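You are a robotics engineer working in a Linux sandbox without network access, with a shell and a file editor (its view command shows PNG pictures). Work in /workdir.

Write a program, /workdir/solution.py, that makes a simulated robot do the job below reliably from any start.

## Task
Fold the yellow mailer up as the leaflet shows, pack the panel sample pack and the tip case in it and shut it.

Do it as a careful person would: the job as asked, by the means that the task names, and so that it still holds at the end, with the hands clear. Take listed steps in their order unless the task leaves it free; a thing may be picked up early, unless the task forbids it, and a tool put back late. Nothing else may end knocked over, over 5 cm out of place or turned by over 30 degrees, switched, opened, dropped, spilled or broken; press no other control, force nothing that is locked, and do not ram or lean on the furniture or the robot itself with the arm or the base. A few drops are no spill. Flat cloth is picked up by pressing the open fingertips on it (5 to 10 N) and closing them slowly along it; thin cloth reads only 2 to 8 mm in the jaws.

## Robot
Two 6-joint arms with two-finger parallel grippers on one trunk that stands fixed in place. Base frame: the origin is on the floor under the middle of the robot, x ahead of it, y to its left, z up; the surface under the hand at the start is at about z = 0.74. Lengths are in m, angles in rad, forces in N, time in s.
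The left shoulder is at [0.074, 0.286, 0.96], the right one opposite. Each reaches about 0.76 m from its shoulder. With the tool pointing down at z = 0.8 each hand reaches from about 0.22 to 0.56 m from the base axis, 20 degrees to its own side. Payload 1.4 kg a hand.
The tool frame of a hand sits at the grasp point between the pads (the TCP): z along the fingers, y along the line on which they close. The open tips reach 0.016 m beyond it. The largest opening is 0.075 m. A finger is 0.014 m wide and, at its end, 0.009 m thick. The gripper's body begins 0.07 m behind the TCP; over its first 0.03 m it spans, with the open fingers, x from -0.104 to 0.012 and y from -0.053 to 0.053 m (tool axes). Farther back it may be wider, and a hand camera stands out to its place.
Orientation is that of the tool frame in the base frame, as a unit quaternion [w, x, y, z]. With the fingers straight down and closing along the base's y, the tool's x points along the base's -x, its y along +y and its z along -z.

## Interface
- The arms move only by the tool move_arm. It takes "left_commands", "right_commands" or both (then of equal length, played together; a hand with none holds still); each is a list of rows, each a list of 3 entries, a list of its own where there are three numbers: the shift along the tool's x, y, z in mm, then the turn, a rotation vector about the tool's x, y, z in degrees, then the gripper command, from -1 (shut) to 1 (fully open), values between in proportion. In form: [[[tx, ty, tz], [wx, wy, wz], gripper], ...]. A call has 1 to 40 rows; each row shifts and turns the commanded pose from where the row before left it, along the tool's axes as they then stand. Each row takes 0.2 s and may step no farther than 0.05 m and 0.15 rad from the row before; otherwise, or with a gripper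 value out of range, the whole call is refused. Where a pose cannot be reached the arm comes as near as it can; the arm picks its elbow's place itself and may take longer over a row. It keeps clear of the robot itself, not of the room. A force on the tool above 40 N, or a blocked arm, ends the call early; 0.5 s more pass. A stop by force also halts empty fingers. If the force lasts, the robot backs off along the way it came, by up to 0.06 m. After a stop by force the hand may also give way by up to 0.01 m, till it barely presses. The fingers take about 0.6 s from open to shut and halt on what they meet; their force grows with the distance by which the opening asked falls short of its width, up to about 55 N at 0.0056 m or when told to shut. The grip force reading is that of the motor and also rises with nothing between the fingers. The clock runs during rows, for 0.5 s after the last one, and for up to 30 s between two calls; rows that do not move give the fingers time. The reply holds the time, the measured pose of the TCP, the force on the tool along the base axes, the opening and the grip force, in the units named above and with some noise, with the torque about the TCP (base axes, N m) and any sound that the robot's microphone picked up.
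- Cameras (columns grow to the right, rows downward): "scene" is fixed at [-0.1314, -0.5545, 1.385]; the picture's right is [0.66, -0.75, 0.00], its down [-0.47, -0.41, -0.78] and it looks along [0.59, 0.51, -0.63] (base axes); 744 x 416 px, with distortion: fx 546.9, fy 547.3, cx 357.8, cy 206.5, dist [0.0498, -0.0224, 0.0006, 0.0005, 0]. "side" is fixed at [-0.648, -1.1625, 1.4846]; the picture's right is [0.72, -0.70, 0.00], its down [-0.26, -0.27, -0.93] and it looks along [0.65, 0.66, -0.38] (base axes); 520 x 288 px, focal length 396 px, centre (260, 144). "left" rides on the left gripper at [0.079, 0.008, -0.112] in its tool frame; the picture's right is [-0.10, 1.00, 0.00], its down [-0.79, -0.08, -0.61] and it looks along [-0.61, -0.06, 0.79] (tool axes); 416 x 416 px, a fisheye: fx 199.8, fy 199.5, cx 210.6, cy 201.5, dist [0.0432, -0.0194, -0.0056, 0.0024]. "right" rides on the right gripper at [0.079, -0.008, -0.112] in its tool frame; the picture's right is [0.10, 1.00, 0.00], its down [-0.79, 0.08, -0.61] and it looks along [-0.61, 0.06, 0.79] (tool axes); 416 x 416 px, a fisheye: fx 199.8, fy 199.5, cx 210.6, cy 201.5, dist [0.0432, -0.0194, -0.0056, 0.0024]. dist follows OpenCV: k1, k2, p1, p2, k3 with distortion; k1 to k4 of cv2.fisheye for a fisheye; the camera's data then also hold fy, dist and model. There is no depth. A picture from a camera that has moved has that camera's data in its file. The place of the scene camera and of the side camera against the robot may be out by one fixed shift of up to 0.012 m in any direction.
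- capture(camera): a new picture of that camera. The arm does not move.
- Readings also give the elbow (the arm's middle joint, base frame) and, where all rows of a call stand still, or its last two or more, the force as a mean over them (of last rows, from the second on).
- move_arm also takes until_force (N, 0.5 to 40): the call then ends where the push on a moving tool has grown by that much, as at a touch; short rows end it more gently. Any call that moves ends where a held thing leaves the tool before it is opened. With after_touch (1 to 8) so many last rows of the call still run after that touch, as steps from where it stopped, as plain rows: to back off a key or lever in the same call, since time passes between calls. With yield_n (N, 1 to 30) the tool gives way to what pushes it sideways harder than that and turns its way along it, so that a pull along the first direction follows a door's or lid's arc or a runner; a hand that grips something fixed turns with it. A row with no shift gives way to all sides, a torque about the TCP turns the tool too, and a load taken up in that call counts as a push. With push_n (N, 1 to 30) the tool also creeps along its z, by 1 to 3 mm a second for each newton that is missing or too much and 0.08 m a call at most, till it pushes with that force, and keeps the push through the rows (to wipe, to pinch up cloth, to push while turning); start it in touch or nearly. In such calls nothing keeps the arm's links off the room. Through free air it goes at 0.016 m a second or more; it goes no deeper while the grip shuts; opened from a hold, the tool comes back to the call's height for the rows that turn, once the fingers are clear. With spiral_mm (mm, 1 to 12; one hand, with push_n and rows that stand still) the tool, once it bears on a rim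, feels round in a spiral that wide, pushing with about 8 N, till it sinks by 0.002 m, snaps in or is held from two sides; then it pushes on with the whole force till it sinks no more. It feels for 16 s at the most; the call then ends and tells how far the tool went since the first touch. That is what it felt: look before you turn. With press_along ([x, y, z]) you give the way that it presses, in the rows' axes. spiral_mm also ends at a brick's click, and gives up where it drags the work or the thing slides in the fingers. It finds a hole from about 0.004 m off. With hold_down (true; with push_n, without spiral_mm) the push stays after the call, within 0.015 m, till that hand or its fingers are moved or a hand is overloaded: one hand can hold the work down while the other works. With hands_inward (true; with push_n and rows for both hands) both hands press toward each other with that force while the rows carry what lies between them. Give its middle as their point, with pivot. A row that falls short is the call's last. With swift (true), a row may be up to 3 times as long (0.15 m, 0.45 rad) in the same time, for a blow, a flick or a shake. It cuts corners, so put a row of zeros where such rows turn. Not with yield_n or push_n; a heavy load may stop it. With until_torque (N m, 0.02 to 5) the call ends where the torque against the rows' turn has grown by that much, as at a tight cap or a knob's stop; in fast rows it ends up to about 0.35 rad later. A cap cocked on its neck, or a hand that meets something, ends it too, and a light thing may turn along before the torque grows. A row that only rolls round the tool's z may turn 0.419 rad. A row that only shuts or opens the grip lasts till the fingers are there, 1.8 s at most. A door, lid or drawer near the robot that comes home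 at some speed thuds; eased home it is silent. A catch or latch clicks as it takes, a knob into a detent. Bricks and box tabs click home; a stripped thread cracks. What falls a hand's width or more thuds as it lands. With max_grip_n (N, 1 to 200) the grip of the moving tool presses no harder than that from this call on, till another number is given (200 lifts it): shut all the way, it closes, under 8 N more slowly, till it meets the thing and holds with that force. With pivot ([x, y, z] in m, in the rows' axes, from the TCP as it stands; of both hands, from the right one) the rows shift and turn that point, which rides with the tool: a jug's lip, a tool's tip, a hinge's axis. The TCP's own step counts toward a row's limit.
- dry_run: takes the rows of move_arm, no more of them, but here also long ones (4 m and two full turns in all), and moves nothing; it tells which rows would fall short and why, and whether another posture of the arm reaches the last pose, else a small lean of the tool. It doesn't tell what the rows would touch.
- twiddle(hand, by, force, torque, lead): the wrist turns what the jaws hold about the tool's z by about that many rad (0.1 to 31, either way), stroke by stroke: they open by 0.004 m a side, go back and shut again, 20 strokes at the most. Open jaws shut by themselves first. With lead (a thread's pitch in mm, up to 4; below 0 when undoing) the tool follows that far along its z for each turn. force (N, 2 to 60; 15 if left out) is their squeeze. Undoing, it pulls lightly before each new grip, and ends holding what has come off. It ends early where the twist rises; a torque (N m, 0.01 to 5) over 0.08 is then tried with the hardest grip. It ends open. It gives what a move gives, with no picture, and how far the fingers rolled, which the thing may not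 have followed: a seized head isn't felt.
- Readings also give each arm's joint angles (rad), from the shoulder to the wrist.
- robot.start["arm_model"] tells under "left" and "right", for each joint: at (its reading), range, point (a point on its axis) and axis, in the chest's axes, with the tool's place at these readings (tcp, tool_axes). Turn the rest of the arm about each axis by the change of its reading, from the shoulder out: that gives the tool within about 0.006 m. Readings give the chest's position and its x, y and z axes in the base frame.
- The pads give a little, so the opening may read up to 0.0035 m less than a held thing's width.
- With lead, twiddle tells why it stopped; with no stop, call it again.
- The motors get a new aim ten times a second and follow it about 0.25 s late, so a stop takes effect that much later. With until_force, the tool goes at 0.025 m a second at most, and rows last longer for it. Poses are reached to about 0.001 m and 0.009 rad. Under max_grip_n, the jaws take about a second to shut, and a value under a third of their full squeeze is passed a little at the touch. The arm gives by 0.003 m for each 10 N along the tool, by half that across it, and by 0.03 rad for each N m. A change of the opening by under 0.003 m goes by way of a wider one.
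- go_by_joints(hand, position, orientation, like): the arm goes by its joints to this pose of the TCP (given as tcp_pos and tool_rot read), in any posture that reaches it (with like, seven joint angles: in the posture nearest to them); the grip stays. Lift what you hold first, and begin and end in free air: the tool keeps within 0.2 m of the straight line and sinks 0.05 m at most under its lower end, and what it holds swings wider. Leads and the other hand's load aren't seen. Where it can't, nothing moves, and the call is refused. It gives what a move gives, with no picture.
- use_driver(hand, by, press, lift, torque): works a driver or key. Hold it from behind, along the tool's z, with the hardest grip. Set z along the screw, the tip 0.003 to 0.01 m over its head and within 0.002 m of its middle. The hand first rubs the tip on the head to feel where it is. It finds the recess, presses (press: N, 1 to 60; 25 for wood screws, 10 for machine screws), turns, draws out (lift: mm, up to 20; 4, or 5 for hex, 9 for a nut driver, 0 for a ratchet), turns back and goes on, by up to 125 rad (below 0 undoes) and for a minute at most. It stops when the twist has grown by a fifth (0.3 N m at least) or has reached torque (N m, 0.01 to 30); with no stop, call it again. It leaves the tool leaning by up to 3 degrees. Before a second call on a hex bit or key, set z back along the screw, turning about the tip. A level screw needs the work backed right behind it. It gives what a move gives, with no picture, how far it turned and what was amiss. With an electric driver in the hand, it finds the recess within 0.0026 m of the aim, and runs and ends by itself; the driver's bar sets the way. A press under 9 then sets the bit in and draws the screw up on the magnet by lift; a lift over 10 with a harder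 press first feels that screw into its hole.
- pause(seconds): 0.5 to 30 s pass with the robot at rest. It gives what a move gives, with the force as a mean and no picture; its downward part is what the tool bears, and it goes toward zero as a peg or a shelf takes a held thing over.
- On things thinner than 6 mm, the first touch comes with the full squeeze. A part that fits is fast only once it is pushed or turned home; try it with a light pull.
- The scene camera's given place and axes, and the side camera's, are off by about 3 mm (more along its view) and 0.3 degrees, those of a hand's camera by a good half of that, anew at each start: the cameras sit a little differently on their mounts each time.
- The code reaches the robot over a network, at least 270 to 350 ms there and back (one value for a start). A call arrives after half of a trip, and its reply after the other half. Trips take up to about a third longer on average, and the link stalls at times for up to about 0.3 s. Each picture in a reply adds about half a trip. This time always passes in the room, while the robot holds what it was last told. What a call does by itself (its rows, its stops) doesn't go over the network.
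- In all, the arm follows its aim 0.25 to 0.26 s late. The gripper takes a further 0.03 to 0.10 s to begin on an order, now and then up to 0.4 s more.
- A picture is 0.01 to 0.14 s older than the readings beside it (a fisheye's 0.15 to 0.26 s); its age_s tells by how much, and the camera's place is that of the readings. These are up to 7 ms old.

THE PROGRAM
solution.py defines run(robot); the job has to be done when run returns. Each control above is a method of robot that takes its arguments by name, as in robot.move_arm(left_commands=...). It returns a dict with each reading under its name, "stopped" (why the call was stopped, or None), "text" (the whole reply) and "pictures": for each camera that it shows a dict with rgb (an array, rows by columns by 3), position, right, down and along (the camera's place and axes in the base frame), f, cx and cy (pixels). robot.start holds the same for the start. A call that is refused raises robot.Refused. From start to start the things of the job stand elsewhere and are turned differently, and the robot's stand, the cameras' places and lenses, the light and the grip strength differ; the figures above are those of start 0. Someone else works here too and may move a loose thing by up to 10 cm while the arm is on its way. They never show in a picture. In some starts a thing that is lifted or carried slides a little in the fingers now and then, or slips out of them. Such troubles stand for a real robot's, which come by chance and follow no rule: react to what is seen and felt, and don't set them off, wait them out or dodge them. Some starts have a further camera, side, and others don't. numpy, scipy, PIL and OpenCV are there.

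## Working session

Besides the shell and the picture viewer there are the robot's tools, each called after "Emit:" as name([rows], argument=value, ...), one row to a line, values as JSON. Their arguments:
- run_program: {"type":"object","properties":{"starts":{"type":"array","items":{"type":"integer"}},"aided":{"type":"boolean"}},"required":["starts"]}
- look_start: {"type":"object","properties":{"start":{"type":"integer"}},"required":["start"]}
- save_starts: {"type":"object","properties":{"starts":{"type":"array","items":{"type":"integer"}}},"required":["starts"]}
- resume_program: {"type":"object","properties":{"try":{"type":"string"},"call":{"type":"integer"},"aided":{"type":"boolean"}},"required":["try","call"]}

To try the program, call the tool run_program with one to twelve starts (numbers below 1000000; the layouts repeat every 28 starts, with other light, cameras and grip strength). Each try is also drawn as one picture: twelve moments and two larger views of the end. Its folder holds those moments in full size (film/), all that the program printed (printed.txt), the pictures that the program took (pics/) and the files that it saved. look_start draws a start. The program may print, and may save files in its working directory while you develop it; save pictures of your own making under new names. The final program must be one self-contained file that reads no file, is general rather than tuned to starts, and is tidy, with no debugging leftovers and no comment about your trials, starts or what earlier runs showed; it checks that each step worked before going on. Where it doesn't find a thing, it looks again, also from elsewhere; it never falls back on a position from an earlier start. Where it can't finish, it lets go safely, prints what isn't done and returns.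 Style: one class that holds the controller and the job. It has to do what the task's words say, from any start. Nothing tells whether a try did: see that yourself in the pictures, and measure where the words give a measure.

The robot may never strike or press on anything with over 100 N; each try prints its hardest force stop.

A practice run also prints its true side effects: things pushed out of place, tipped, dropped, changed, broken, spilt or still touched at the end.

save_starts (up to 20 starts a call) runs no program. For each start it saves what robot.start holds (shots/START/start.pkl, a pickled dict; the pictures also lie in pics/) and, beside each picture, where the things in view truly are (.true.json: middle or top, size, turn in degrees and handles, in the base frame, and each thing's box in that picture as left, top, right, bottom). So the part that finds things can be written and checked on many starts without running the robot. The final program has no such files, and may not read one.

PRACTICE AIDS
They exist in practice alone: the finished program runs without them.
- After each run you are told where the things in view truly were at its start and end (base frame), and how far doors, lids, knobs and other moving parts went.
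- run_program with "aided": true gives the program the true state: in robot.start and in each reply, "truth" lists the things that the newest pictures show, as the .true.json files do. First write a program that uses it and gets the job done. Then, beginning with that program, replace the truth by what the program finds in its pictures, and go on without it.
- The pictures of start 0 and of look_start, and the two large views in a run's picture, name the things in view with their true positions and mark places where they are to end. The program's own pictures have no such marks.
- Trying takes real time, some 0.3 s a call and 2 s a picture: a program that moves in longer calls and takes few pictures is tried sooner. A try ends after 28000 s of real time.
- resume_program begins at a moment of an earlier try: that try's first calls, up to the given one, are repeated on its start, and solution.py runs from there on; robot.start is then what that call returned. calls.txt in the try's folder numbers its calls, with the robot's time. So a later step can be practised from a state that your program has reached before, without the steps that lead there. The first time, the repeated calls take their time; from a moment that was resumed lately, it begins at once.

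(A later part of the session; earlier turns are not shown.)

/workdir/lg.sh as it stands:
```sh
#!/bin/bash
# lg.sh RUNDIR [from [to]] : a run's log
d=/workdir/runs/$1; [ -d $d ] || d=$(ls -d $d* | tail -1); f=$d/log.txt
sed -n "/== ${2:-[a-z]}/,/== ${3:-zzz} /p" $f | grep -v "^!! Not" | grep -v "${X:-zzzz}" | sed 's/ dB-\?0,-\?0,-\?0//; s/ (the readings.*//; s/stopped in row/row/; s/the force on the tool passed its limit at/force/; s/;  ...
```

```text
start 17: the program ran to its end; ended at 1495 s after 682 calls; force stops 2, the hardest at 41 N; side effects: none; picture: runs/091_start17/film.png
truly, at the start (base frame, m): yellow mailer middle [0.313, -0.295, 0.741], turned -126.0 degrees; panel sample pack middle [0.494, 0.061, 0.749], turned 113.0 degrees; yellow mailer inside top [0.316, -0.297, 0.743], turned -126.0 degrees; tip case middle [0.649, -0.11, 0.748], turned 110.0 degrees; yellow mailer left front ear middle [0.31, -0.159, 0.741], turned to -0.0 degrees (shut 90.0, open 0.0); yellow mailer right outer wall middle [0.243, -0.39, 0.741], turned to -0.0 degrees (shut 90.0, open 0.0); yellow mailer front wall middle [0.245, -0.246, 0.741], turned to 0.0 degrees (shut 90.0, open 0.0); yellow mailer back wall middle [0.38, -0.344, 0.741], turned to -0.0 degrees (shut 90.0, open 0.0); yellow mailer right front ear middle [0.182, -0.335, 0.741], turned to -0.0 degrees (shut 90.0, open 0.0); yellow mailer left inner wall middle [0.42, -0.146, 0.741], turned to 0.0 degrees (shut 90.0, open 0.0); yellow mailer right wall top middle [0.224, -0.417, 0.741], turned to 0.0 degrees (shut 90.0, open 0.0); yellow mailer right back ear middle [0.315, -0.431, 0.741], turned to 0.0 degrees (shut 90.0, open 0.0); yellow mailer left wall top middle [0.401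, -0.173, 0.741], turned to 0.0 degrees (shut 90.0, open 0.0); yellow mailer left outer wall middle [0.382, -0.199, 0.741], turned to -0.0 degrees (shut 90.0, open 0.0); yellow mailer right inner wall middle [0.205, -0.443, 0.741], turned to 0.0 degrees (shut 90.0, open 0.0); yellow mailer left back ear middle [0.443, -0.255, 0.741], turned to 0.0 degrees (shut 90.0, open 0.0)
truly, at the end (base frame, m): yellow mailer middle [0.386, -0.201, 0.741], turned -84.0 degrees; panel sample pack middle [0.365, -0.203, 0.752], turned -87.0 degrees; yellow mailer inside top [0.39, -0.2, 0.743], turned -84.0 degrees; tip case middle [0.41, -0.205, 0.751], turned -91.0 degrees; yellow mailer right wall top middle [0.395, -0.285, 0.801], turned to 87.8 degrees (shut 90.0, open 0.0); yellow mailer right front ear middle [0.362, -0.289, 0.772], turned to 89.4 degrees (shut 90.0, open 0.0); yellow mailer right lid wing middle [0.401, -0.277, 0.779], turned to 89.0 degrees (shut 90.0, open 0.0); yellow mailer right outer wall middle [0.395, -0.289, 0.771], turned to 89.5 degrees (shut 90.0, open 0.0); yellow mailer right inner wall middle [0.394, -0.282, 0.772], turned to 91.5 degrees (shut 90.0, open 0.0); yellow mailer tuck flap middle [0.338, -0.206, 0.774], turned to 82.4 degrees (shut 90.0, open 0.0); yellow mailer lid middle [0.393, -0.2, 0.8], turned to 95.8 degrees (shut 90.0, open 0.0); yellow mailer front wall middle [0.329, -0.207, 0.771], turned to 84.0 degrees (shut 90.0, open 0.0); yellow mailer right back ear middle [0.428, -0.282, 0.772], turned to 89.4 degrees (shut 90.0, open 0.0); brake nut middle [0.152, -0.477, 0.747], turned -135.0 degrees; driver card middle [0.226, -0.53, 0.76], turned -130.0 degrees; yellow mailer left wall top middle [0.377, -0.116, 0.801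], turned to 83.9 degrees (shut 90.0, open 0.0)
truly, parts that move: yellow mailer left front ear turns from 90 (shut) to 0 (open) degrees: -0 at the start, -0 to -0 on the way, 0 at the end; yellow mailer right outer wall turns from 90 (shut) to 0 (open) degrees: -0 at the start, -0 to -0 on the way, -0 at the end; yellow mailer front wall turns from 90 (shut) to 0 (open) degrees: 0 at the start, 0 to 16.4 on the way, 16.4 at the end; yellow mailer back wall turns from 90 (shut) to 0 (open) degrees: -0 at the start, -0 to -0 on the way, -0 at the end; yellow mailer right front ear turns from 90 (shut) to 0 (open) degrees: -0 at the start, -0 to -0 on the way, -0 at the end; yellow mailer left inner wall turns from 90 (shut) to 0 (open) degrees: 0 at the start, 0 to 0 on the way, 0 at the end; yellow mailer right wall top turns from 90 (shut) to 0 (open) degrees: 0 at the start, 0 to 0 on the way, 0 at the end; yellow mailer right back ear turns from 90 (shut) to 0 (open) degrees: 0 at the start, 0 to 0 on the way, 0 at the end
While raising the front wall: stopped in row 1 (right hand): the force on the tool passed 
While rolling the left wall: stopped in row 2 (left hand): the force on the tool passed it
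While folding the left wing: the left arm fell short.
While folding the left wing: the mailer has moved.
The mailer is folded, packed and shut.
 fm:1 rfw:4 fb:0 fbw:1 ffw:1 flbe:1 flfe:1 frbe:1 frfe:1 rrw:1 rlw:2 ptc:3 psp:1 frw:1 ftf:1 flw:3 sl:1

start 22: the program ran to its end; ended at 1632 s after 737 calls; force stops 0; side effects: none; picture: runs/091_start22/film.png
truly, at the start (base frame, m): yellow mailer middle [0.323, -0.167, 0.741], turned -135.0 degrees; panel sample pack middle [0.544, -0.098, 0.749], turned 53.0 degrees; yellow mailer inside top [0.326, -0.17, 0.743], turned -135.0 degrees; tip case middle [0.35, 0.063, 0.748], turned -68.0 degrees; yellow mailer left front ear middle [0.342, -0.032, 0.741], turned to -0.0 degrees (shut 90.0, open 0.0); yellow mailer front wall middle [0.264, -0.108, 0.741], turned to 0.0 degrees (shut 90.0, open 0.0); yellow mailer right back ear middle [0.304, -0.302, 0.741], turned to 0.0 degrees (shut 90.0, open 0.0); yellow mailer right outer wall middle [0.24, -0.251, 0.741], turned to -0.0 degrees (shut 90.0, open 0.0); yellow mailer left outer wall middle [0.407, -0.084, 0.741], turned to -0.0 degrees (shut 90.0, open 0.0); yellow mailer right wall top middle [0.216, -0.274, 0.741], turned to 0.0 degrees (shut 90.0, open 0.0); yellow mailer left wall top middle [0.43, -0.061, 0.741], turned to 0.0 degrees (shut 90.0, open 0.0); yellow mailer back wall middle [0.382, -0.227, 0.741], turned to -0.0 degrees (shut 90.0, open 0.0); yellow mailer right inner wall middle [0.193, -0.297, 0.741], turned to 0.0 degrees (shut 90.0, open 0.0); yellow mailer left inner wall middle [0.453, -0.038, 0.741], turned to 0.0 degrees (shut 90.0, open 0.0); yellow mailer right lid wing middle [0.371, -0.354, 0.741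], turned to 0.0 degrees (shut 90.0, open 0.0); yellow mailer right front ear middle [0.188, -0.186, 0.741], turned to -0.0 degrees (shut 90.0, open 0.0)
truly, at the end (base frame, m): yellow mailer middle [0.391, -0.195, 0.741], turned -90.0 degrees; panel sample pack middle [0.375, -0.202, 0.752], turned -91.0 degrees; yellow mailer inside top [0.395, -0.195, 0.743], turned -90.0 degrees; tip case middle [0.426, -0.201, 0.751], turned -88.0 degrees; yellow mailer right wall top middle [0.391, -0.281, 0.801], turned to 88.8 degrees (shut 90.0, open 0.0); yellow mailer right lid wing middle [0.392, -0.273, 0.777], turned to 89.0 degrees (shut 90.0, open 0.0); yellow mailer right outer wall middle [0.391, -0.284, 0.771], turned to 89.5 degrees (shut 90.0, open 0.0); yellow mailer right inner wall middle [0.391, -0.277, 0.772], turned to 90.5 degrees (shut 90.0, open 0.0); yellow mailer lid middle [0.391, -0.195, 0.798], turned to 91.3 degrees (shut 90.0, open 0.0); yellow mailer front wall middle [0.337, -0.195, 0.771], turned to 89.2 degrees (shut 90.0, open 0.0); yellow mailer tuck flap middle [0.34, -0.195, 0.77], turned to 88.2 degrees (shut 90.0, open 0.0); yellow mailer right back ear middle [0.421, -0.281, 0.769], turned to 89.5 degrees (shut 90.0, open 0.0); driver card middle [0.12, -0.495, 0.76], turned -130.0 degrees; brake nut middle [0.046, -0.442, 0.747], turned -135.0 degrees; yellow mailer left wall top middle [0.391, -0.11, 0.801], turned to 90.1 degrees (shut 90.0, open 0.0); leaflet middle [0.511, -0.497, 0.873], turned -140.0 degrees
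truly, parts that move: yellow mailer left front ear turns from 90 (shut) to 0 (open) degrees: -0 at the start, -0 to -0 on the way, 0 at the end; yellow mailer front wall turns from 90 (shut) to 0 (open) degrees: 0 at the start, 0 to 0.2 on the way, 0.2 at the end; yellow mailer right back ear turns from 90 (shut) to 0 (open) degrees: 0 at the start, 0 to 0 on the way, 0 at the end; yellow mailer right outer wall turns from 90 (shut) to 0 (open) degrees: -0 at the start, -0 to -0 on the way, -0 at the end; yellow mailer left outer wall turns from 90 (shut) to 0 (open) degrees: -0 at the start, -0 to -0 on the way, 0 at the end; yellow mailer right wall top turns from 90 (shut) to 0 (open) degrees: 0 at the start, 0 to 0 on the way, 0 at the end; yellow mailer left wall top turns from 90 (shut) to 0 (open) degrees: 0 at the start, 0 to 0 on the way, 0 at the end; yellow mailer back wall turns from 90 (shut) to 0 (open) degrees: -0 at the start, -0 to -0 on the way, -0 at the end
While folding the back wall: the sample pack has moved.
While folding the back wall: stopped in row 5 (right hand): the arm was blocked (arm near 
While folding the left front ear: the left arm fell short.
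While folding the left wing: the left arm fell short.
The mailer is folded, packed and shut.
 fm:1 rfw:3 fb:0 fbw:3 ffw:1 flbe:1 flfe:2 frbe:1 frfe:1 rrw:1 rlw:1 ptc:1 psp:1 frw:1 ftf:2 flw:2 sl:1

start 24: the program ran to its end; ended at 1228 s after 573 calls; force stops 0; side effects: none; picture: runs/091_start24/film.png
truly, at the start (base frame, m): yellow mailer middle [0.398, -0.156, 0.741], turned -148.0 degrees; panel sample pack middle [0.55, 0.115, 0.749], turned 170.0 degrees; yellow mailer inside top [0.4, -0.159, 0.743], turned -148.0 degrees; tip case middle [0.737, -0.101, 0.748], turned 7.0 degrees; yellow mailer right back ear middle [0.35, -0.283, 0.741], turned to 0.0 degrees (shut 90.0, open 0.0); yellow mailer right outer wall middle [0.299, -0.219, 0.741], turned to -0.0 degrees (shut 90.0, open 0.0); yellow mailer right wall top middle [0.271, -0.236, 0.741], turned to 0.0 degrees (shut 90.0, open 0.0); yellow mailer right inner wall middle [0.243, -0.253, 0.741], turned to 0.0 degrees (shut 90.0, open 0.0); yellow mailer right lid wing middle [0.404, -0.349, 0.741], turned to 0.0 degrees (shut 90.0, open 0.0); yellow mailer back wall middle [0.443, -0.226, 0.741], turned to -0.0 degrees (shut 90.0, open 0.0); yellow mailer left front ear middle [0.446, -0.028, 0.741], turned to -0.0 degrees (shut 90.0, open 0.0); yellow mailer lid middle [0.487, -0.295, 0.741], turned to -0.0 degrees (shut 90.0, open 0.0); yellow mailer right front ear middle [0.263, -0.144, 0.741], turned to -0.0 degrees (shut 90.0, open 0.0); yellow mailer front wall middle [0.354, -0.085, 0.741], turned to 0.0 degrees (shut 90.0, open 0.0); brake nut middle [0.223, -0.407, 0.747], turned -135.0 degrees; driver card middle [0.297, -0.46, 0.76], turned -130.0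 degrees
truly, at the end (base frame, m): yellow mailer middle [0.396, -0.111, 0.741], turned -73.0 degrees; panel sample pack middle [0.386, -0.118, 0.752], turned 107.0 degrees; yellow mailer inside top [0.4, -0.11, 0.743], turned -73.0 degrees; tip case middle [0.43, -0.108, 0.751], turned 106.0 degrees; brake nut middle [0.223, -0.407, 0.747], turned -135.0 degrees; driver card middle [0.297, -0.46, 0.76], turned -130.0 degrees; brake disc middle [0.127, -0.361, 0.744], turned -135.0 degrees; pressure washer middle [0.152, -0.449, 0.744], turned -135.0 degrees; wire spool middle [0.23, -0.513, 0.757], turned -135.0 degrees; yellow mailer right wall top middle [0.421, -0.193, 0.801], turned to 87.7 degrees (shut 90.0, open 0.0); yellow mailer right front ear middle [0.389, -0.202, 0.771], turned to 89.4 degrees (shut 90.0, open 0.0); feed gear middle [0.071, -0.396, 0.744], turned -135.0 degrees; yellow mailer right outer wall middle [0.422, -0.196, 0.771], turned to 89.5 degrees (shut 90.0, open 0.0); yellow mailer right inner wall middle [0.42, -0.189, 0.772], turned to 91.6 degrees (shut 90.0, open 0.0); yellow mailer right lid wing middle [0.422, -0.181, 0.777], turned to 98.5 degrees (shut 90.0, open 0.0); yellow mailer front wall middle [0.342, -0.128, 0.771], turned to 85.3 degrees (shut 90.0, open 0.0)
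truly, parts that move: yellow mailer right back ear turns from 90 (shut) to 0 (open) degrees: 0 at the start, 0 to 0 on the way, 0 at the end; yellow mailer right outer wall turns from 90 (shut) to 0 (open) degrees: -0 at the start, -0 to -0 on the way, 0 at the end; yellow mailer right wall top turns from 90 (shut) to 0 (open) degrees: 0 at the start, 0 to 0 on the way, 0 at the end; yellow mailer right inner wall turns from 90 (shut) to 0 (open) degrees: 0 at the start, 0 to 0 on the way, 0 at the end; yellow mailer right lid wing turns from 90 (shut) to 0 (open) degrees: 0 at the start, 0 to 0 on the way, 0 at the end; yellow mailer back wall turns from 90 (shut) to 0 (open) degrees: -0 at the start, -0 to -0 on the way, -0 at the end; yellow mailer left front ear turns from 90 (shut) to 0 (open) degrees: -0 at the start, -0 to -0 on the way, 0 at the end; yellow mailer lid turns from 90 (shut) to 0 (open) degrees: -0 at the start, -0 to -0 on the way, -0 at the end
The mailer is folded, packed and shut.
 fm:1 rfw:3 fb:0 fbw:1 ffw:1 flbe:1 flfe:1 frbe:1 frfe:1 rrw:1 rlw:1 ptc:1 psp:1 frw:1 ftf:1 flw:1 sl:1

start 6: the program ran to its end; ended at 1299 s after 582 calls; force stops 0; side effects: none; picture: runs/091_start6/film.png
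truly, at the start (base frame, m): yellow mailer middle [0.323, -0.022, 0.741], turned -117.0 degrees; panel sample pack middle [0.323, 0.189, 0.749], turned 59.0 degrees; yellow mailer inside top [0.327, -0.024, 0.743], turned -117.0 degrees; tip case middle [0.482, 0.252, 0.748], turned -38.0 degrees; yellow mailer right front ear middle [0.2, -0.081, 0.741], turned to -0.0 degrees (shut 90.0, open 0.0); yellow mailer front wall middle [0.249, 0.016, 0.741], turned to 0.0 degrees (shut 90.0, open 0.0); yellow mailer right outer wall middle [0.269, -0.127, 0.741], turned to -0.0 degrees (shut 90.0, open 0.0); yellow mailer right wall top middle [0.254, -0.156, 0.741], turned to 0.0 degrees (shut 90.0, open 0.0); yellow mailer left front ear middle [0.3, 0.112, 0.741], turned to -0.0 degrees (shut 90.0, open 0.0); yellow mailer right back ear middle [0.346, -0.156, 0.741], turned to 0.0 degrees (shut 90.0, open 0.0); yellow mailer back wall middle [0.397, -0.061, 0.741], turned to -0.0 degrees (shut 90.0, open 0.0); yellow mailer right inner wall middle [0.239, -0.185, 0.741], turned to 0.0 degrees (shut 90.0, open 0.0); yellow mailer left wall top middle [0.392, 0.112, 0.741], turned to 0.0 degrees (shut 90.0, open 0.0); yellow mailer left inner wall middle [0.407, 0.141, 0.741], turned to 0.0 degrees (shut 90.0, open 0.0); yellow mailer left outer wall middle [0.377, 0.083, 0.741], turned to -0.0 degrees (shut 90.0, open 0.0); yellow mailer left back ear middle [0.446, 0.037, 0.741], turned to 0.0 degrees (shut 90.0, open 0.0)
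truly, at the end (base frame, m): yellow mailer middle [0.418, -0.051, 0.741], turned -92.0 degrees; panel sample pack middle [0.402, -0.056, 0.752], turned -91.0 degrees; yellow mailer inside top [0.422, -0.051, 0.743], turned -92.0 degrees; tip case middle [0.454, -0.053, 0.751], turned -90.0 degrees; feed gear middle [0.23, -0.38, 0.744], turned -90.0 degrees; brake disc middle [0.245, -0.315, 0.744], turned -90.0 degrees; feed gear middle [0.23, -0.44, 0.744], turned -90.0 degrees; pressure washer middle [0.325, -0.36, 0.744], turned -90.0 degrees; brake nut middle [0.345, -0.28, 0.747], turned -90.0 degrees; feed roller middle [0.23, -0.5, 0.745], turned -90.0 degrees; wire spool middle [0.425, -0.35, 0.757], turned -90.0 degrees; driver card middle [0.435, -0.265, 0.76], turned -85.0 degrees; feed roller middle [0.23, -0.56, 0.745], turned -90.0 degrees; yellow mailer right wall top middle [0.416, -0.136, 0.801], turned to 89.1 degrees (shut 90.0, open 0.0); yellow mailer right front ear middle [0.383, -0.135, 0.771], turned to 89.4 degrees (shut 90.0, open 0.0); yellow mailer right outer wall middle [0.415, -0.14, 0.771], turned to 89.5 degrees (shut 90.0, open 0.0)
truly, parts that move: yellow mailer right front ear turns from 90 (shut) to 0 (open) degrees: -0 at the start, -0 to -0 on the way, 0 at the end; yellow mailer front wall turns from 90 (shut) to 0 (open) degrees: 0 at the start, 0 to 0 on the way, 0 at the end; yellow mailer right outer wall turns from 90 (shut) to 0 (open) degrees: -0 at the start, -0 to -0 on the way, 0 at the end; yellow mailer right wall top turns from 90 (shut) to 0 (open) degrees: 0 at the start, 0 to 0 on the way, 0 at the end; yellow mailer left front ear turns from 90 (shut) to 0 (open) degrees: -0 at the start, -0 to -0 on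 the way, 0 at the end; yellow mailer right back ear turns from 90 (shut) to 0 (open) degrees: 0 at the start, 0 to 0 on the way, 0 at the end; yellow mailer back wall turns from 90 (shut) to 0 (open) degrees: -0 at the start, -0 to -0 on the way, -0 at the end; yellow mailer right inner wall turns from 90 (shut) to 0 (open) degrees: 0 at the start, 0 to 0 on the way, 0 at the end
The mailer is folded, packed and shut.
 fm:1 rfw:3 fb:0 fbw:1 ffw:1 flbe:1 flfe:1 frbe:1 frfe:1 rrw:1 rlw:1 ptc:1 psp:1 frw:1 ftf:1 flw:1 sl:1

start 10: the program ran to its end; ended at 1356 s after 631 calls; force stops 0; side effects: none; picture: runs/091_start10/film.png
truly, at the start (base frame, m): yellow mailer middle [0.263, -0.205, 0.741], turned -154.0 degrees; panel sample pack middle [0.421, 0.041, 0.749], turned 19.0 degrees; yellow mailer inside top [0.265, -0.208, 0.743], turned -154.0 degrees; tip case middle [0.571, -0.113, 0.748], turned 89.0 degrees; yellow mailer left front ear middle [0.325, -0.083, 0.741], turned to -0.0 degrees (shut 90.0, open 0.0); yellow mailer lid middle [0.336, -0.353, 0.741], turned to -0.0 degrees (shut 90.0, open 0.0); yellow mailer front wall middle [0.227, -0.13, 0.741], turned to 0.0 degrees (shut 90.0, open 0.0); yellow mailer back wall middle [0.3, -0.28, 0.741], turned to -0.0 degrees (shut 90.0, open 0.0); yellow mailer tuck flap middle [0.371, -0.424, 0.741], turned to -0.0 degrees (shut 90.0, open 0.0); yellow mailer right lid wing middle [0.248, -0.397, 0.741], turned to 0.0 degrees (shut 90.0, open 0.0); yellow mailer left lid wing middle [0.425, -0.31, 0.741], turned to 0.0 degrees (shut 90.0, open 0.0); yellow mailer right back ear middle [0.202, -0.326, 0.741], turned to 0.0 degrees (shut 90.0, open 0.0); yellow mailer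 left outer wall middle [0.369, -0.153, 0.741], turned to -0.0 degrees (shut 90.0, open 0.0); yellow mailer left back ear middle [0.397, -0.231, 0.741], turned to 0.0 degrees (shut 90.0, open 0.0); yellow mailer left wall top middle [0.399, -0.138, 0.741], turned to 0.0 degrees (shut 90.0, open 0.0); yellow mailer left inner wall middle [0.428, -0.124, 0.741], turned to 0.0 degrees (shut 90.0, open 0.0)
truly, at the end (base frame, m): yellow mailer middle [0.378, -0.21, 0.741], turned -88.0 degrees; panel sample pack middle [0.367, -0.215, 0.752], turned 91.0 degrees; yellow mailer inside top [0.382, -0.209, 0.743], turned -88.0 degrees; tip case middle [0.416, -0.209, 0.751], turned 92.0 degrees; yellow mailer right wall top middle [0.381, -0.295, 0.801], turned to 87.3 degrees (shut 90.0, open 0.0); yellow mailer right front ear middle [0.349, -0.296, 0.771], turned to 89.4 degrees (shut 90.0, open 0.0); yellow mailer right lid wing middle [0.385, -0.287, 0.777], turned to 89.0 degrees (shut 90.0, open 0.0); yellow mailer right outer wall middle [0.381, -0.298, 0.771], turned to 89.5 degrees (shut 90.0, open 0.0); yellow mailer right inner wall middle [0.381, -0.291, 0.772], turned to 92.0 degrees (shut 90.0, open 0.0); yellow mailer lid middle [0.381, -0.209, 0.798], turned to 94.4 degrees (shut 90.0, open 0.0); yellow mailer front wall middle [0.322, -0.212, 0.771], turned to 85.7 degrees (shut 90.0, open 0.0); yellow mailer tuck flap middle [0.328, -0.212, 0.77], turned to 84.7 degrees (shut 90.0, open 0.0); yellow mailer right back ear middle [0.412, -0.293, 0.77], turned to 89.4 degrees (shut 90.0, open 0.0); yellow mailer left wall top middle [0.375, -0.124, 0.801], turned to 89.7 degrees (shut 90.0, open 0.0); driver card middle [0.156, -0.53, 0.76], turned -130.0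 degrees; brake nut middle [0.081, -0.477, 0.747], turned -135.0 degrees
truly, parts that move: yellow mailer left front ear turns from 90 (shut) to 0 (open) degrees: -0 at the start, -0 to -0 on the way, 0 at the end; yellow mailer lid turns from 90 (shut) to 0 (open) degrees: -0 at the start, -0 to -0 on the way, -0 at the end; yellow mailer front wall turns from 90 (shut) to 0 (open) degrees: 0 at the start, 0 to 0 on the way, 0 at the end; yellow mailer back wall turns from 90 (shut) to 0 (open) degrees: -0 at the start, -0 to -0 on the way, -0 at the end; yellow mailer tuck flap turns from 90 (shut) to 0 (open) degrees: -0 at the start, -0 to -0 on the way, -0 at the end; yellow mailer right lid wing turns from 90 (shut) to 0 (open) degrees: 0 at the start, 0 to 0 on the way, 0 at the end; yellow mailer left lid wing turns from 90 (shut) to 0 (open) degrees: 0 at the start, 0 to 0 on the way, 0 at the end; yellow mailer right back ear turns from 90 (shut) to 0 (open) degrees: 0 at the start, 0 to 0 on the way, 0 at the end
While folding the back wall: the mailer does not look as it should.
The mailer is folded, packed and shut.
 fm:1 rfw:3 fb:0 fbw:2 ffw:1 flbe:1 flfe:1 frbe:1 frfe:1 rrw:1 rlw:1 ptc:1 psp:1 frw:1 ftf:1 flw:1 sl:1

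start 11: the program ran to its end; ended at 1278 s after 558 calls; force stops 4, the hardest at 48 N; side effects: none; picture: runs/091_start11/film.png
truly, at the start (base frame, m): yellow mailer middle [0.376, -0.081, 0.741], turned -175.0 degrees; panel sample pack middle [0.507, 0.083, 0.749], turned -157.0 degrees; yellow mailer inside top [0.376, -0.085, 0.743], turned -175.0 degrees; tip case middle [0.684, -0.05, 0.748], turned -174.0 degrees; yellow mailer right back ear middle [0.274, -0.171, 0.741], turned to 0.0 degrees (shut 90.0, open 0.0); yellow mailer right front ear middle [0.261, -0.008, 0.741], turned to -0.0 degrees (shut 90.0, open 0.0); yellow mailer right outer wall middle [0.258, -0.09, 0.741], turned to -0.0 degrees (shut 90.0, open 0.0); yellow mailer back wall middle [0.382, -0.164, 0.741], turned to -0.0 degrees (shut 90.0, open 0.0); yellow mailer right wall top middle [0.225, -0.093, 0.741], turned to 0.0 degrees (shut 90.0, open 0.0); yellow mailer right lid wing middle [0.29, -0.254, 0.741], turned to 0.0 degrees (shut 90.0, open 0.0); yellow mailer right inner wall middle [0.193, -0.095, 0.741], turned to 0.0 degrees (shut 90.0, open 0.0); yellow mailer front wall middle [0.369, 0.002, 0.741], turned to 0.0 degrees (shut 90.0, open 0.0); yellow mailer lid middle [0.389, -0.246, 0.741], turned to -0.0 degrees (shut 90.0, open 0.0); yellow mailer tuck flap middle [0.395, -0.324, 0.741], turned to -0.0 degrees (shut 90.0, open 0.0); yellow mailer left back ear middle [0.49, -0.154, 0.741], turned to 0.0 degrees (shut 90.0, open 0.0); yellow mailer left lid wing middle [0.487, -0.239, 0.741], turned to 0.0 degrees (shut 90.0, open 0.0)
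truly, at the end (base frame, m): yellow mailer middle [0.436, -0.228, 0.741], turned -62.0 degrees; panel sample pack middle [0.5, 0.093, 0.749], turned -175.0 degrees; yellow mailer inside top [0.439, -0.226, 0.743], turned -62.0 degrees; tip case middle [0.411, -0.477, 0.748], turned 120.0 degrees; brake nut middle [0.152, -0.407, 0.747], turned -135.0 degrees; driver card middle [0.226, -0.46, 0.76], turned -130.0 degrees; yellow mailer front wall middle [0.378, -0.259, 0.768], turned to 65.9 degrees (shut 90.0, open 0.0); wire spool middle [0.159, -0.513, 0.757], turned -135.0 degrees; yellow mailer tuck flap middle [0.514, -0.187, 0.928], turned to 0.2 degrees (shut 90.0, open 0.0); yellow mailer right front ear middle [0.438, -0.326, 0.777], turned to 85.1 degrees (shut 90.0, open 0.0); pressure washer middle [0.081, -0.449, 0.744], turned -135.0 degrees; yellow mailer left front ear middle [0.354, -0.168, 0.777], turned to 75.2 degrees (shut 90.0, open 0.0); yellow mailer right inner wall middle [0.483, -0.318, 0.806], turned to 72.7 degrees (shut 90.0, open 0.0); yellow mailer lid middle [0.501, -0.194, 0.851], turned to -1.5 degrees (shut 90.0, open 0.0); yellow mailer right wall top middle [0.495, -0.341, 0.79], turned to 31.2 degrees (shut 90.0, open 0.0); yellow mailer left lid wing middle [0.452, -0.108, 0.852], turned to 9.1 degrees (shut 90.0, open 0.0)
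truly, parts that move: yellow mailer right back ear turns from 90 (shut) to 0 (open) degrees: 0 at the start, 0 to 0 on the way, 0 at the end; yellow mailer right front ear turns from 90 (shut) to 0 (open) degrees: -0 at the start, -0 to -0 on the way, -0 at the end; yellow mailer right outer wall turns from 90 (shut) to 0 (open) degrees: -0 at the start, -0 to -0 on the way, 0 at the end; yellow mailer back wall turns from 90 (shut) to 0 (open) degrees: -0 at the start, -0 to -0 on the way, -0 at the end; yellow mailer right wall top turns from 90 (shut) to 0 (open) degrees: 0 at the start, 0 to 0 on the way, 0 at the end; yellow mailer right lid wing turns from 90 (shut) to 0 (open) degrees: 0 at the start, 0 to 0 on the way, 0 at the end; yellow mailer right inner wall turns from 90 (shut) to 0 (open) degrees: 0 at the start, 0 to 0 on the way, 0 at the end; yellow mailer front wall turns from 90 (shut) to 0 (open) degrees: 0 at the start, 0 to 0.2 on the way, 0.2 at the end
While folding the right back ear: the sample pack has moved.
While rolling the right wall: stopped in row 8 (right hand): the force on the tool passed 
While rolling the right wall: stopped in row 8 (right hand): the force on the tool passed 
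While rolling the right wall: stopped in row 7 (right hand): the force on the tool passed 
While rolling the right wall: stopped in row 7 (right hand): the force on the tool passed 
While rolling the right wall: the left hand missed the ear.
Not done: rolling the right wall, rolling the left wall, packing the tip case, packing the
 fm:1 rfw:3 fb:0 fbw:1 ffw:0 flbe:2 flfe:1 frbe:2 frfe:1 rrw:5

start 14: the program ran to its end; ended at 1392 s after 609 calls; force stops 1, the hardest at 40 N; side effects: none; picture: runs/091_start14/film.png
truly, at the start (base frame, m): yellow mailer middle [0.309, -0.195, 0.741], turned -138.0 degrees; panel sample pack middle [0.531, -0.033, 0.749], turned -98.0 degrees; yellow mailer inside top [0.311, -0.198, 0.743], turned -138.0 degrees; tip case middle [0.659, -0.073, 0.748], turned 156.0 degrees; yellow mailer left front ear middle [0.334, -0.061, 0.741], turned to -0.0 degrees (shut 90.0, open 0.0); yellow mailer front wall middle [0.253, -0.133, 0.741], turned to 0.0 degrees (shut 90.0, open 0.0); yellow mailer left outer wall middle [0.396, -0.116, 0.741], turned to -0.0 degrees (shut 90.0, open 0.0); yellow mailer left wall top middle [0.421, -0.094, 0.741], turned to 0.0 degrees (shut 90.0, open 0.0); yellow mailer left inner wall middle [0.445, -0.072, 0.741], turned to 0.0 degrees (shut 90.0, open 0.0); yellow mailer back wall middle [0.365, -0.257, 0.741], turned to -0.0 degrees (shut 90.0, open 0.0); yellow mailer right back ear middle [0.283, -0.329, 0.741], turned to 0.0 degrees (shut 90.0, open 0.0); yellow mailer right outer wall middle [0.221, -0.274, 0.741], turned to -0.0 degrees (shut 90.0, open 0.0); yellow mailer right wall top middle [0.197, -0.296, 0.741], turned to 0.0 degrees (shut 90.0,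 open 0.0); yellow mailer lid middle [0.42, -0.318, 0.741], turned to -0.0 degrees (shut 90.0, open 0.0); yellow mailer right lid wing middle [0.347, -0.384, 0.741], turned to 0.0 degrees (shut 90.0, open 0.0); yellow mailer right front ear middle [0.173, -0.207, 0.741], turned to -0.0 degrees (shut 90.0, open 0.0)
truly, at the end (base frame, m): yellow mailer middle [0.4, -0.125, 0.741], turned -78.0 degrees; panel sample pack middle [0.388, -0.131, 0.752], turned -77.0 degrees; yellow mailer inside top [0.404, -0.124, 0.743], turned -78.0 degrees; tip case middle [0.438, -0.121, 0.751], turned 102.0 degrees; driver card middle [0.226, -0.46, 0.76], turned -130.0 degrees; brake nut middle [0.152, -0.407, 0.747], turned -135.0 degrees; yellow mailer right wall top middle [0.419, -0.208, 0.801], turned to 87.4 degrees (shut 90.0, open 0.0); yellow mailer right front ear middle [0.387, -0.215, 0.772], turned to 89.4 degrees (shut 90.0, open 0.0); wire spool middle [0.159, -0.513, 0.757], turned -135.0 degrees; yellow mailer right outer wall middle [0.42, -0.211, 0.771], turned to 89.5 degrees (shut 90.0, open 0.0); yellow mailer right lid wing middle [0.422, -0.199, 0.777], turned to 89.0 degrees (shut 90.0, open 0.0); yellow mailer right inner wall middle [0.418, -0.204, 0.772], turned to 91.9 degrees (shut 90.0, open 0.0); brake disc middle [0.057, -0.361, 0.744], turned -135.0 degrees; yellow mailer front wall middle [0.345, -0.137, 0.771], turned to 84.5 degrees (shut 90.0, open 0.0); pressure washer middle [0.081, -0.449, 0.744], turned -135.0 degrees; yellow mailer tuck flap middle [0.352, -0.136, 0.77], turned to 84.0 degrees (shut 90.0, open 0.0)
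truly, parts that move: yellow mailer left front ear turns from 90 (shut) to 0 (open) degrees: -0 at the start, -0 to -0 on the way, 0 at the end; yellow mailer front wall turns from 90 (shut) to 0 (open) degrees: 0 at the start, 0 to 2.3 on the way, 2.3 at the end; yellow mailer left outer wall turns from 90 (shut) to 0 (open) degrees: -0 at the start, -0 to -0 on the way, 0 at the end; yellow mailer left wall top turns from 90 (shut) to 0 (open) degrees: 0 at the start, 0 to 0 on the way, 0 at the end; yellow mailer left inner wall turns from 90 (shut) to 0 (open) degrees: 0 at the start, 0 to 0 on the way, 0 at the end; yellow mailer back wall turns from 90 (shut) to 0 (open) degrees: -0 at the start, -0 to -0 on the way, -0 at the end; yellow mailer right back ear turns from 90 (shut) to 0 (open) degrees: 0 at the start, 0 to 0 on the way, -0 at the end; yellow mailer right outer wall turns from 90 (shut) to 0 (open) degrees: -0 at the start, -0 to -0 on the way, 0 at the end
While raising the front wall: the mailer does not look as it should.
While folding the back wall: the sample pack is not in the right hand.
The mailer is folded, packed and shut.
 fm:1 rfw:5 fb:0 fbw:2 ffw:1 flbe:1 flfe:1 frbe:1 frfe:1 rrw:1 rlw:1 ptc:1 psp:1 frw:1 ftf:1 flw:1 sl:1
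```

```bash
cd /workdir; W=190 ./lg.sh 091_start3 rfw | head -60; W=190 ./lg.sh 091_start4 fb | head -24
```

```text
== rfw call 37 t 89 w 217
  STOP#47 row 1 (right hand): force 40 N
!! row 1 (right hand): force 40 N
== rfw2 call 53 t 144 w 284
shut w53.9 g6 #63 37,-114,0 ln-1,-2 F-3,-6,21 
roll w1.7 g0 #66 31,-78,16 ln0,43 F1,-1,0 dB-1,-5,-1 F=13
lifted w21.3 g0 #69 31,-69,76 ln1,44 F0,0,-3 dB-1,-5,-1 
== rfw3 call 70 t 181 w 327
shut w56.2 g6 #78 36,-115,-1 ln-1,-3 F-1,0,19 
roll w49.4 g10 #81 35,-96,41 ln-2,44 F0,7,15 F=60
lifted w70.0 g0 #84 31,-70,75 ln1,44 F0,0,-2 F=31
== rfw4 call 85 t 206 w 363
shut w47.9 g5 #93 35,-107,-1 ln-1,-3 F-1,-1,17 F=34
roll w32.2 g5 #96 36,-81,27 ln-2,42 F-2,7,15 F=96
lifted w52.1 g0 #99 32,-65,75 ln1,43 F0,1,-2 F=53
== fb call 100 t 231 w 401
astride w3.4 g1 #106 -61,-57,17 ln0,1 F-3,-1,0 dB1,-3,-1 tilt4 F=87 B=3
front w2.4 g59 #110 -61,-56,19 ln0,1 F1,-1,0 dB0,-3,-1 tilt4 
   see#117 watch [(1007, 0.001)] F91/83 [ 0. -8.  0.]
placed w2.4 g59 #117 -58,-53,18 ln0,-2 F1,2,2 dB5,7,0 tilt4 F=83 fe+=4
astride w3.2 g2 #126 -62,-57,17 ln0,1 F0,-3,1 dB2,-2,0 tilt2 F=89 fe+=1
front w2.3 g59 #130 -62,-57,16 ln0,1 F0,5,0 dB3,-2,0 
  STOP#135 row 21 (right hand): force 46 N
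!! row 21 (right hand): force 46 N
   see#137 watch wrong0.01  F81/75 tuck-27/1 
== fb2 call 144 t 328 w 545
astride w3.9 g2 #150 -61,-56,17 ln0,1 F-3,-1,-1 dB1,-2,-0 tilt4 F=86
front w2.6 g59 #154 -61,-56,19 ln0,0 F-3,1,-1 dB1,-2,-0 tilt4 
   see#159 watch [(1000, 0.002)] F90/83 [-1. -8.  1.]
placed w2.3 g59 #159 -56,-53,19 ln0,-2 F1,2,2 dB5,5,1 tilt5 F=83 fe+=5
astride w3.1 g1 #169 -63,-60,17 ln1,1 F0,-6,1 dB2,-5,-0 tilt3 F=88 fe+=-1
front w2.3 g59 #173 -63,-59,19 ln0,1 F-1,-5,1 dB1,-4,-0 tilt3 
  STOP#180 row 19 (right hand): force 42 N
!! row 19 (right hand): force 42 N
   see#182 watch wrong0.01  tuck-26/1 
== fb3 call 190 t 429 w 700
astride w3.0 g1 #196 -61,-56,18 ln0,0 F1,-3,2 dB1,-3,-0 tilt3 
front w2.1 g59 #200 -62,-56,19 ln0,0 F-2,-1,0 dB2,-2,-0 tilt3 
   see#205 watch [(993, 0.001)] F90/84 [-0. -7.  1.]
placed w2.1 g59 #205 -58,-53,21 ln0,-2 F2,2,2 dB5,5,1 tilt3 F=84 fe+=1
astride w2.9 g2 #215 -63,-59,19 ln0,1 F0,-3,1 dB1,-4,-0 tilt2 F=89
front w2.8 g35 #219 -63,-59,18 ln0,1 F1,3,0 dB1,-4,-0 tilt2 
  STOP#224 row 20 (right hand): force 46 N
!! row 20 (right hand): force 46 N
   see#226 watch wrong0.01  F82/75 tuck-25/1 
== fb4 call 234 t 522 w 798
astride w7.7 g6 #240 -63,-54,18 ln0,1 F-3,-1,0 dB-0,-1,-0 tilt3 F=85
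front w2.5 g58 #244 -63,-54,18 ln0,1 F-2,0,1 dB-0,-1,-0 tilt4 F=87
   see#249 watch [(1004, 0.0)] F91/83 fe+1/8 [ 2. -7.  1.]
placed w2.5 g59 #249 -59,-53,19 ln0,-2 F0,4,2 dB3,6,1 tilt4 F=83 fe+=8
   see#252 watch  fe+1/8 
astride w2.9 g4 #259 -64,-59,18 ln1,2 F0,-4,2 dB1,-4,-0 tilt2 F=90 fe+=1
front w2.3 g58 #263 -63,-59,19 ln1,2 F0,0,1 dB1,-4,-0 B=0
   see#264 watch wrong0.01  F84/91 
  STOP#267 row 19 (right hand): force 44 N
!! row 19 (right hand): force 44 N
   see#269 watch wrong0.02  tuck-24/0 
== fb5 call 277 t 619 w 902
astride w2.8 g7 #283 -61,-56,18 ln0,1 F2,-3,1 dB1,-3,0 tilt3 F=87 B=3
front w2.5 g59 #287 -62,-56,19 ln0,0 F-2,1,0 dB1,-3,0 tilt3 
== fb call 129 t 281 w 485
  STOP#137 row 15 (left hand): the held thing left the tool
astride w3.4 g3 #137 -51,-54,25 ln-8,0 F1,0,2 F=89
front w2.5 g59 #141 -51,-54,21 ln-7,1 F-2,-4,3 
placed w2.5 g59 #146 -50,-54,22 ln-8,-3 F-3,2,3 dB-1,4,1 F=85
  SHORT#148 right row 1: meet the other arm; short by 0.01 m and 0.0 {pull_out [-12, 195, 64] bend1.49 own66 room96 arm54}
  SHORT#149 right row 1: meet the other arm; short by 0.022 m and 0.017 {pull_out [-12, 195, 64] bend1.49 own66 room96 arm54}
!! the right arm fell short.
== fb2 call 158 t 344 w 581
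astride w3.8 g1 #165 -50,-56,18 ln-8,1 F-2,-5,0 dB0,-3,0 tilt3 B=2
front w2.4 g59 #169 -50,-58,18 ln-8,1 F0,-2,0 dB0,-4,0 tilt3 F=88
placed w2.4 g58 #173 -48,-53,20 ln-8,-1 F-1,1,2 dB-0,2,0 tilt4 F=85
  SHORT#174 right row 18: meet the other arm; short by 0.008 m and 0.035 {pull_out/travel [-10, 201, 72] bend1.50 own68 room102 arm55}
  SHORT#175 right row 1: meet the other arm; short by 0.012 m and 0.035 {pull_out/travel [-10, 201, 72] bend1.50 own68 room102 arm55}
  SHORT#176 right row 1: meet the other arm; short by 0.008 m and 0.0 {pull_out [-10, 201, 71] bend1.50 own68 room101 arm55}
  SHORT#177 right row 1: meet the other arm; short by 0.019 m and 0.017 {pull_out [-10, 201, 71] bend1.50 own68 room101 arm55}
!! the right arm fell short.
== fb3 call 186 t 408 w 679
astride w2.4 g59 #193 -50,-55,20 ln-8,0 F-1,-1,3 dB1,-3,-0 tilt2 F=89
front w2.3 g59 #197 -50,-57,20 ln-8,1 F2,2,0 dB1,-5,-0 tilt2 
placed w2.3 g59 #200 -49,-53,21 ln-8,0 F-3,-3,2 dB1,2,0 tilt3 
  SHORT#201 right row 17: meet the other arm; short by 0.013 m and 0.052 {pull_out/travel [-3, 201, 75] bend1.54 own70 room104 arm51}
  SHORT#202 right row 1: meet the other arm; short by 0.019 m and 0.052 {pull_out/travel [-3, 201, 75] bend1.54 own70 room104 arm51}
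  SHORT#203 right row 1: meet the other arm; short by 0.009 m and 0.0 {pull_out [-3, 201, 75] bend1.54 own70 room104 arm51}
```

```bash
cd /workdir && sed -i 's/s\/ (the readings.\*\/\/;/s\/ (the readings[^{]*\/ \/;/; s/s\/; the commanded pose.\*\/\/;/s\/; the commanded pose[^{]*\/ \/;/' lg.sh; for k in 3 1 26 21 17 22 24 6 10 11 14; do echo "-- $k"; W=170 ./lg.sh 091_start$k | grep "STOP\|SHORT\|lack" | awk '{k=$0; gsub(/[0-9.#-]+/,"",k); if (k!=p) print; p=k}' | head -14; done
```

```text
-- 3
  STOP#47 row 1 (right hand): force 40 N {raise_front/lever_front [-35, -84, 1] bend1.94 own71 room160 arm408}
  STOP#135 row 21 (right hand): force 46 N {pull_out/follow [-8, 294, 9] bend1.80 own86 room36 arm136}
-- 1
  SHORT#71 right row 6: meet the robot's body; short by 0.0 m and 0.0 {lever_front/touch_down [-37, -85, 2] bend1.71 own4 room264 arm274}
lack 17 #137 
  STOP#398 row 9 (left hand): the held thing left the tool {roll_side/pinch_side [-86, -9, 18] bend1.58 own57 room150 arm48}
lack 11 #428 dB-3,-3,-1 
  STOP#557 row 4 (right hand): the held thing left the tool {shut_lid/follow [-1, -23, 104] bend2.30 own53 room101 arm410}
-- 26
  SHORT#66 right row 4: meet the robot's body; short by 0.003 m and 0.0 {shove/nudge [225, 32, 1] bend2.34 own8 room45 arm452}
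  SHORT#190 right row 6: meet the robot's body; short by 0.006 m and 0.0 {crease_back/let_go [-58, -72, 19] bend1.93 own-10 room205 arm213}
lack 13 #203 dB2,-2,1 tilt4 
lack 25 #295 
lack 37 #301 dB-4,38,1 tilt70 w+=11
-- 21
  SHORT#20 right row 34: meet the robot's body; short by 0.014 m and 0.0 {calibrate/travel [2, 38, 124] bend2.28 own28 room147 arm304}
  SHORT#41 left  row 12: meet the robot's body; short by 0.005 m and 0.122 {calibrate/travel [108, -20, 107] bend0.75 own23 room129 arm92}
  STOP#96 row 6 (right hand): force 50 N {raise_front/lever_front [-33, -82, 14] bend2.39 own43 room100 arm402}
  STOP#222 row 15 (right hand): the held thing left the tool {bring/grip_front [51, -54, 19] bend2.17 own20 room63 arm300}
lack 11 #280 
  STOP#592 row 16 (right hand): the held thing left the tool {roll_side/pinch_side [83, 0, 26] bend2.28 own22 room142 arm50}
  STOP#595 row 20 (right hand): force 44 N {roll_side/pinch_side [86, 0, 24] bend2.29 own21 room142 arm49}
  SHORT#724 left  1 is at the shoulder); short by 0.014 m and 0.0 {recover/let_go [-264, -15, 238] bend0.84 own-3 room43 arm261}
-- 17
  STOP#57 row 1 (right hand): force 40 N {raise_front/lever_front [-34, -85, 1] bend2.22 own12 room160 arm370}
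lack 10 #206 
  STOP#354 row 12 (left hand): the held thing left the tool {roll_side/pinch_side [-85, -4, 20] bend1.33 own30 room179 arm49}
  STOP#371 row 2 (left hand): force 41 N {roll_side/pinch_side [-84, -4, 60] bend1.21 own33 room186 arm40}
  STOP#400 row 9 (left hand): the held thing left the tool {roll_side/pinch_side [-83, -8, 14] bend1.33 own30 room179 arm51}
lack 16 #431 dB1,-3,0 tilt4 
lack 21 #468 
  SHORT#591 left  row 3: meet the robot's body; short by 0.012 m and 0.0 {park/let_go [-112, -39, 27] bend0.66 own-13 room238 arm130}
  SHORT#593 left  row 1: meet the robot's body; short by 0.013 m and 0.0 {recover/let_go [-111, -39, 28] bend0.66 own-13 room238 arm128}
  SHORT#596 left  row 1: meet the robot's body; short by 0.028 m and 0.017 {park/travel [-114, -40, 35] bend0.68 own-11 room237 arm125}
  STOP#618 row 1 (left hand): the arm was blocked (hand on something outside) {park/travel [-114, -41, 37] bend0.67 own-10 room237 arm122}
  SHORT#618 left  row 1: meet the robot's body; short by 0.027 m and 0.017 {park/travel [-114, -41, 37] bend0.67 own-10 room237 arm122}
  SHORT#679 left  1 is at the shoulder); short by 0.005 m and 0.0 {recover/let_go [-158, -93, 245] bend0.65 own-6 room177 arm180}
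-- 22
  STOP#165 row 5 (right hand): the arm was blocked (arm near the robot's body) {crease_back/let_go [-58, -71, 22] bend1.97 own-3 room219 arm220}
  SHORT#288 left  row 7: meet the robot's body; short by 0.009 m and 0.0 {fold_ear/push_ear [-148, -97, 37] bend2.13 own-5 room150 arm114}
  STOP#399 row 10 (right hand): the held thing left the tool {roll_side/pinch_side [84, -4, 18] bend2.25 own21 room179 arm49}
  STOP#443 row 8 (left hand): the held thing left the tool {roll_side/pinch_side [-87, -9, 16] bend0.81 own29 room148 arm49}
  SHORT#627 left  row 4: meet the robot's body; short by 0.005 m and 0.0 {fold_tuck/let_go [-85, -43, 66] bend1.19 own4 room184 arm143}
  SHORT#674 left  row 3: meet the robot's body; short by 0.005 m and 0.0 {park/let_go [-86, -36, 55] bend0.48 own-2 room205 arm102}
  SHORT#678 left  row 1: meet the robot's body; short by 0.012 m and 0.0 {recover/let_go [-85, -36, 57] bend0.47 own-2 room205 arm101}
-- 24
  STOP#121 row 15 (right hand): the held thing left the tool {bring/grip_front [-61, -54, 19] bend1.04 own43 room210 arm362}
  SHORT#146 left  row 4: the arm can't take that pose from this posture; short by 0.013 m and 0.035 {crease_back/pin [-59, 100, 32] bend0.35 own3 room165 arm76}
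  SHORT#147 left  row 1: the arm can't take that pose from this posture; short by 0.006 m and 0.017 {pin/settle [-61, 97, 24] bend0.35 own3 room165 arm74}
-- 6
  STOP#76 row 6 (right hand): the held thing left the tool {raise_front/lever_front [-34, -82, 11] bend1.15 own48 room192 arm235}
  SHORT#576 right 1 is at the shoulder); short by 0.007 m and 0.0 {recover/let_go [44, -65, 245] bend0.88 own-5 room267 arm275}
-- 10
  STOP#77 row 6 (right hand): the held thing left the tool {raise_front/lever_front [-60, -84, 14] bend1.83 own33 room183 arm306}
  STOP#165 row 15 (right hand): the held thing left the tool {bring/grip_front [-61, -50, 18] bend1.60 own64 room148 arm250}
  SHORT#191 left  row 1: the arm can't take that pose from this posture; short by 0.003 m and 0.0 {pin/settle [-62, 98, 11] bend0.22 own-4 room55 arm74}
  SHORT#604 right row 4: meet the robot's body; short by 0.008 m and 0.0 {shut_lid/let_go [89, -51, 63] bend2.55 own-3 room124 arm421}
-- 11
  STOP#122 row 15 (right hand): the held thing left the tool {bring/grip_front [53, -50, 23] bend1.51 own42 room42 arm310}
  STOP#339 row 8 (right hand): force 48 N {roll_side/pinch_side [81, 6, 21] bend2.24 own59 room108 arm51}
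  STOP#342 row 9 (right hand): the held thing left the tool {park/travel [198, -66, 247] bend1.82 own46 room241 arm193}
  STOP#399 row 8 (right hand): force 46 N {roll_side/pinch_side [83, 3, 19] bend2.26 own58 room87 arm51}
  STOP#402 row 8 (right hand): the held thing left the tool {park/travel [162, -75, 216] bend1.93 own59 room205 arm128}
  STOP#458 row 7 (right hand): force 48 N {roll_side/pinch_side [84, 1, 20] bend2.23 own58 room114 arm49}
  STOP#461 row 10 (right hand): the held thing left the tool {park/travel [163, -54, 237] bend1.84 own60 room226 arm180}
  STOP#518 row 7 (right hand): force 46 N {roll_side/pinch_side [85, 3, 18] bend2.32 own51 room86 arm52}
  STOP#521 row 8 (right hand): the held thing left the tool {park/travel [155, -82, 227] bend1.92 own48 room217 arm129}
-- 14
  STOP#59 row 9 (right hand): force 40 N {raise_front/lever_front [-34, -77, 18] bend1.67 own72 room186 arm446}
  STOP#418 row 10 (left hand): the held thing left the tool {roll_side/pinch_side [-82, -7, 18] bend1.66 own30 room200 arm48}
lack 16 #552 
```

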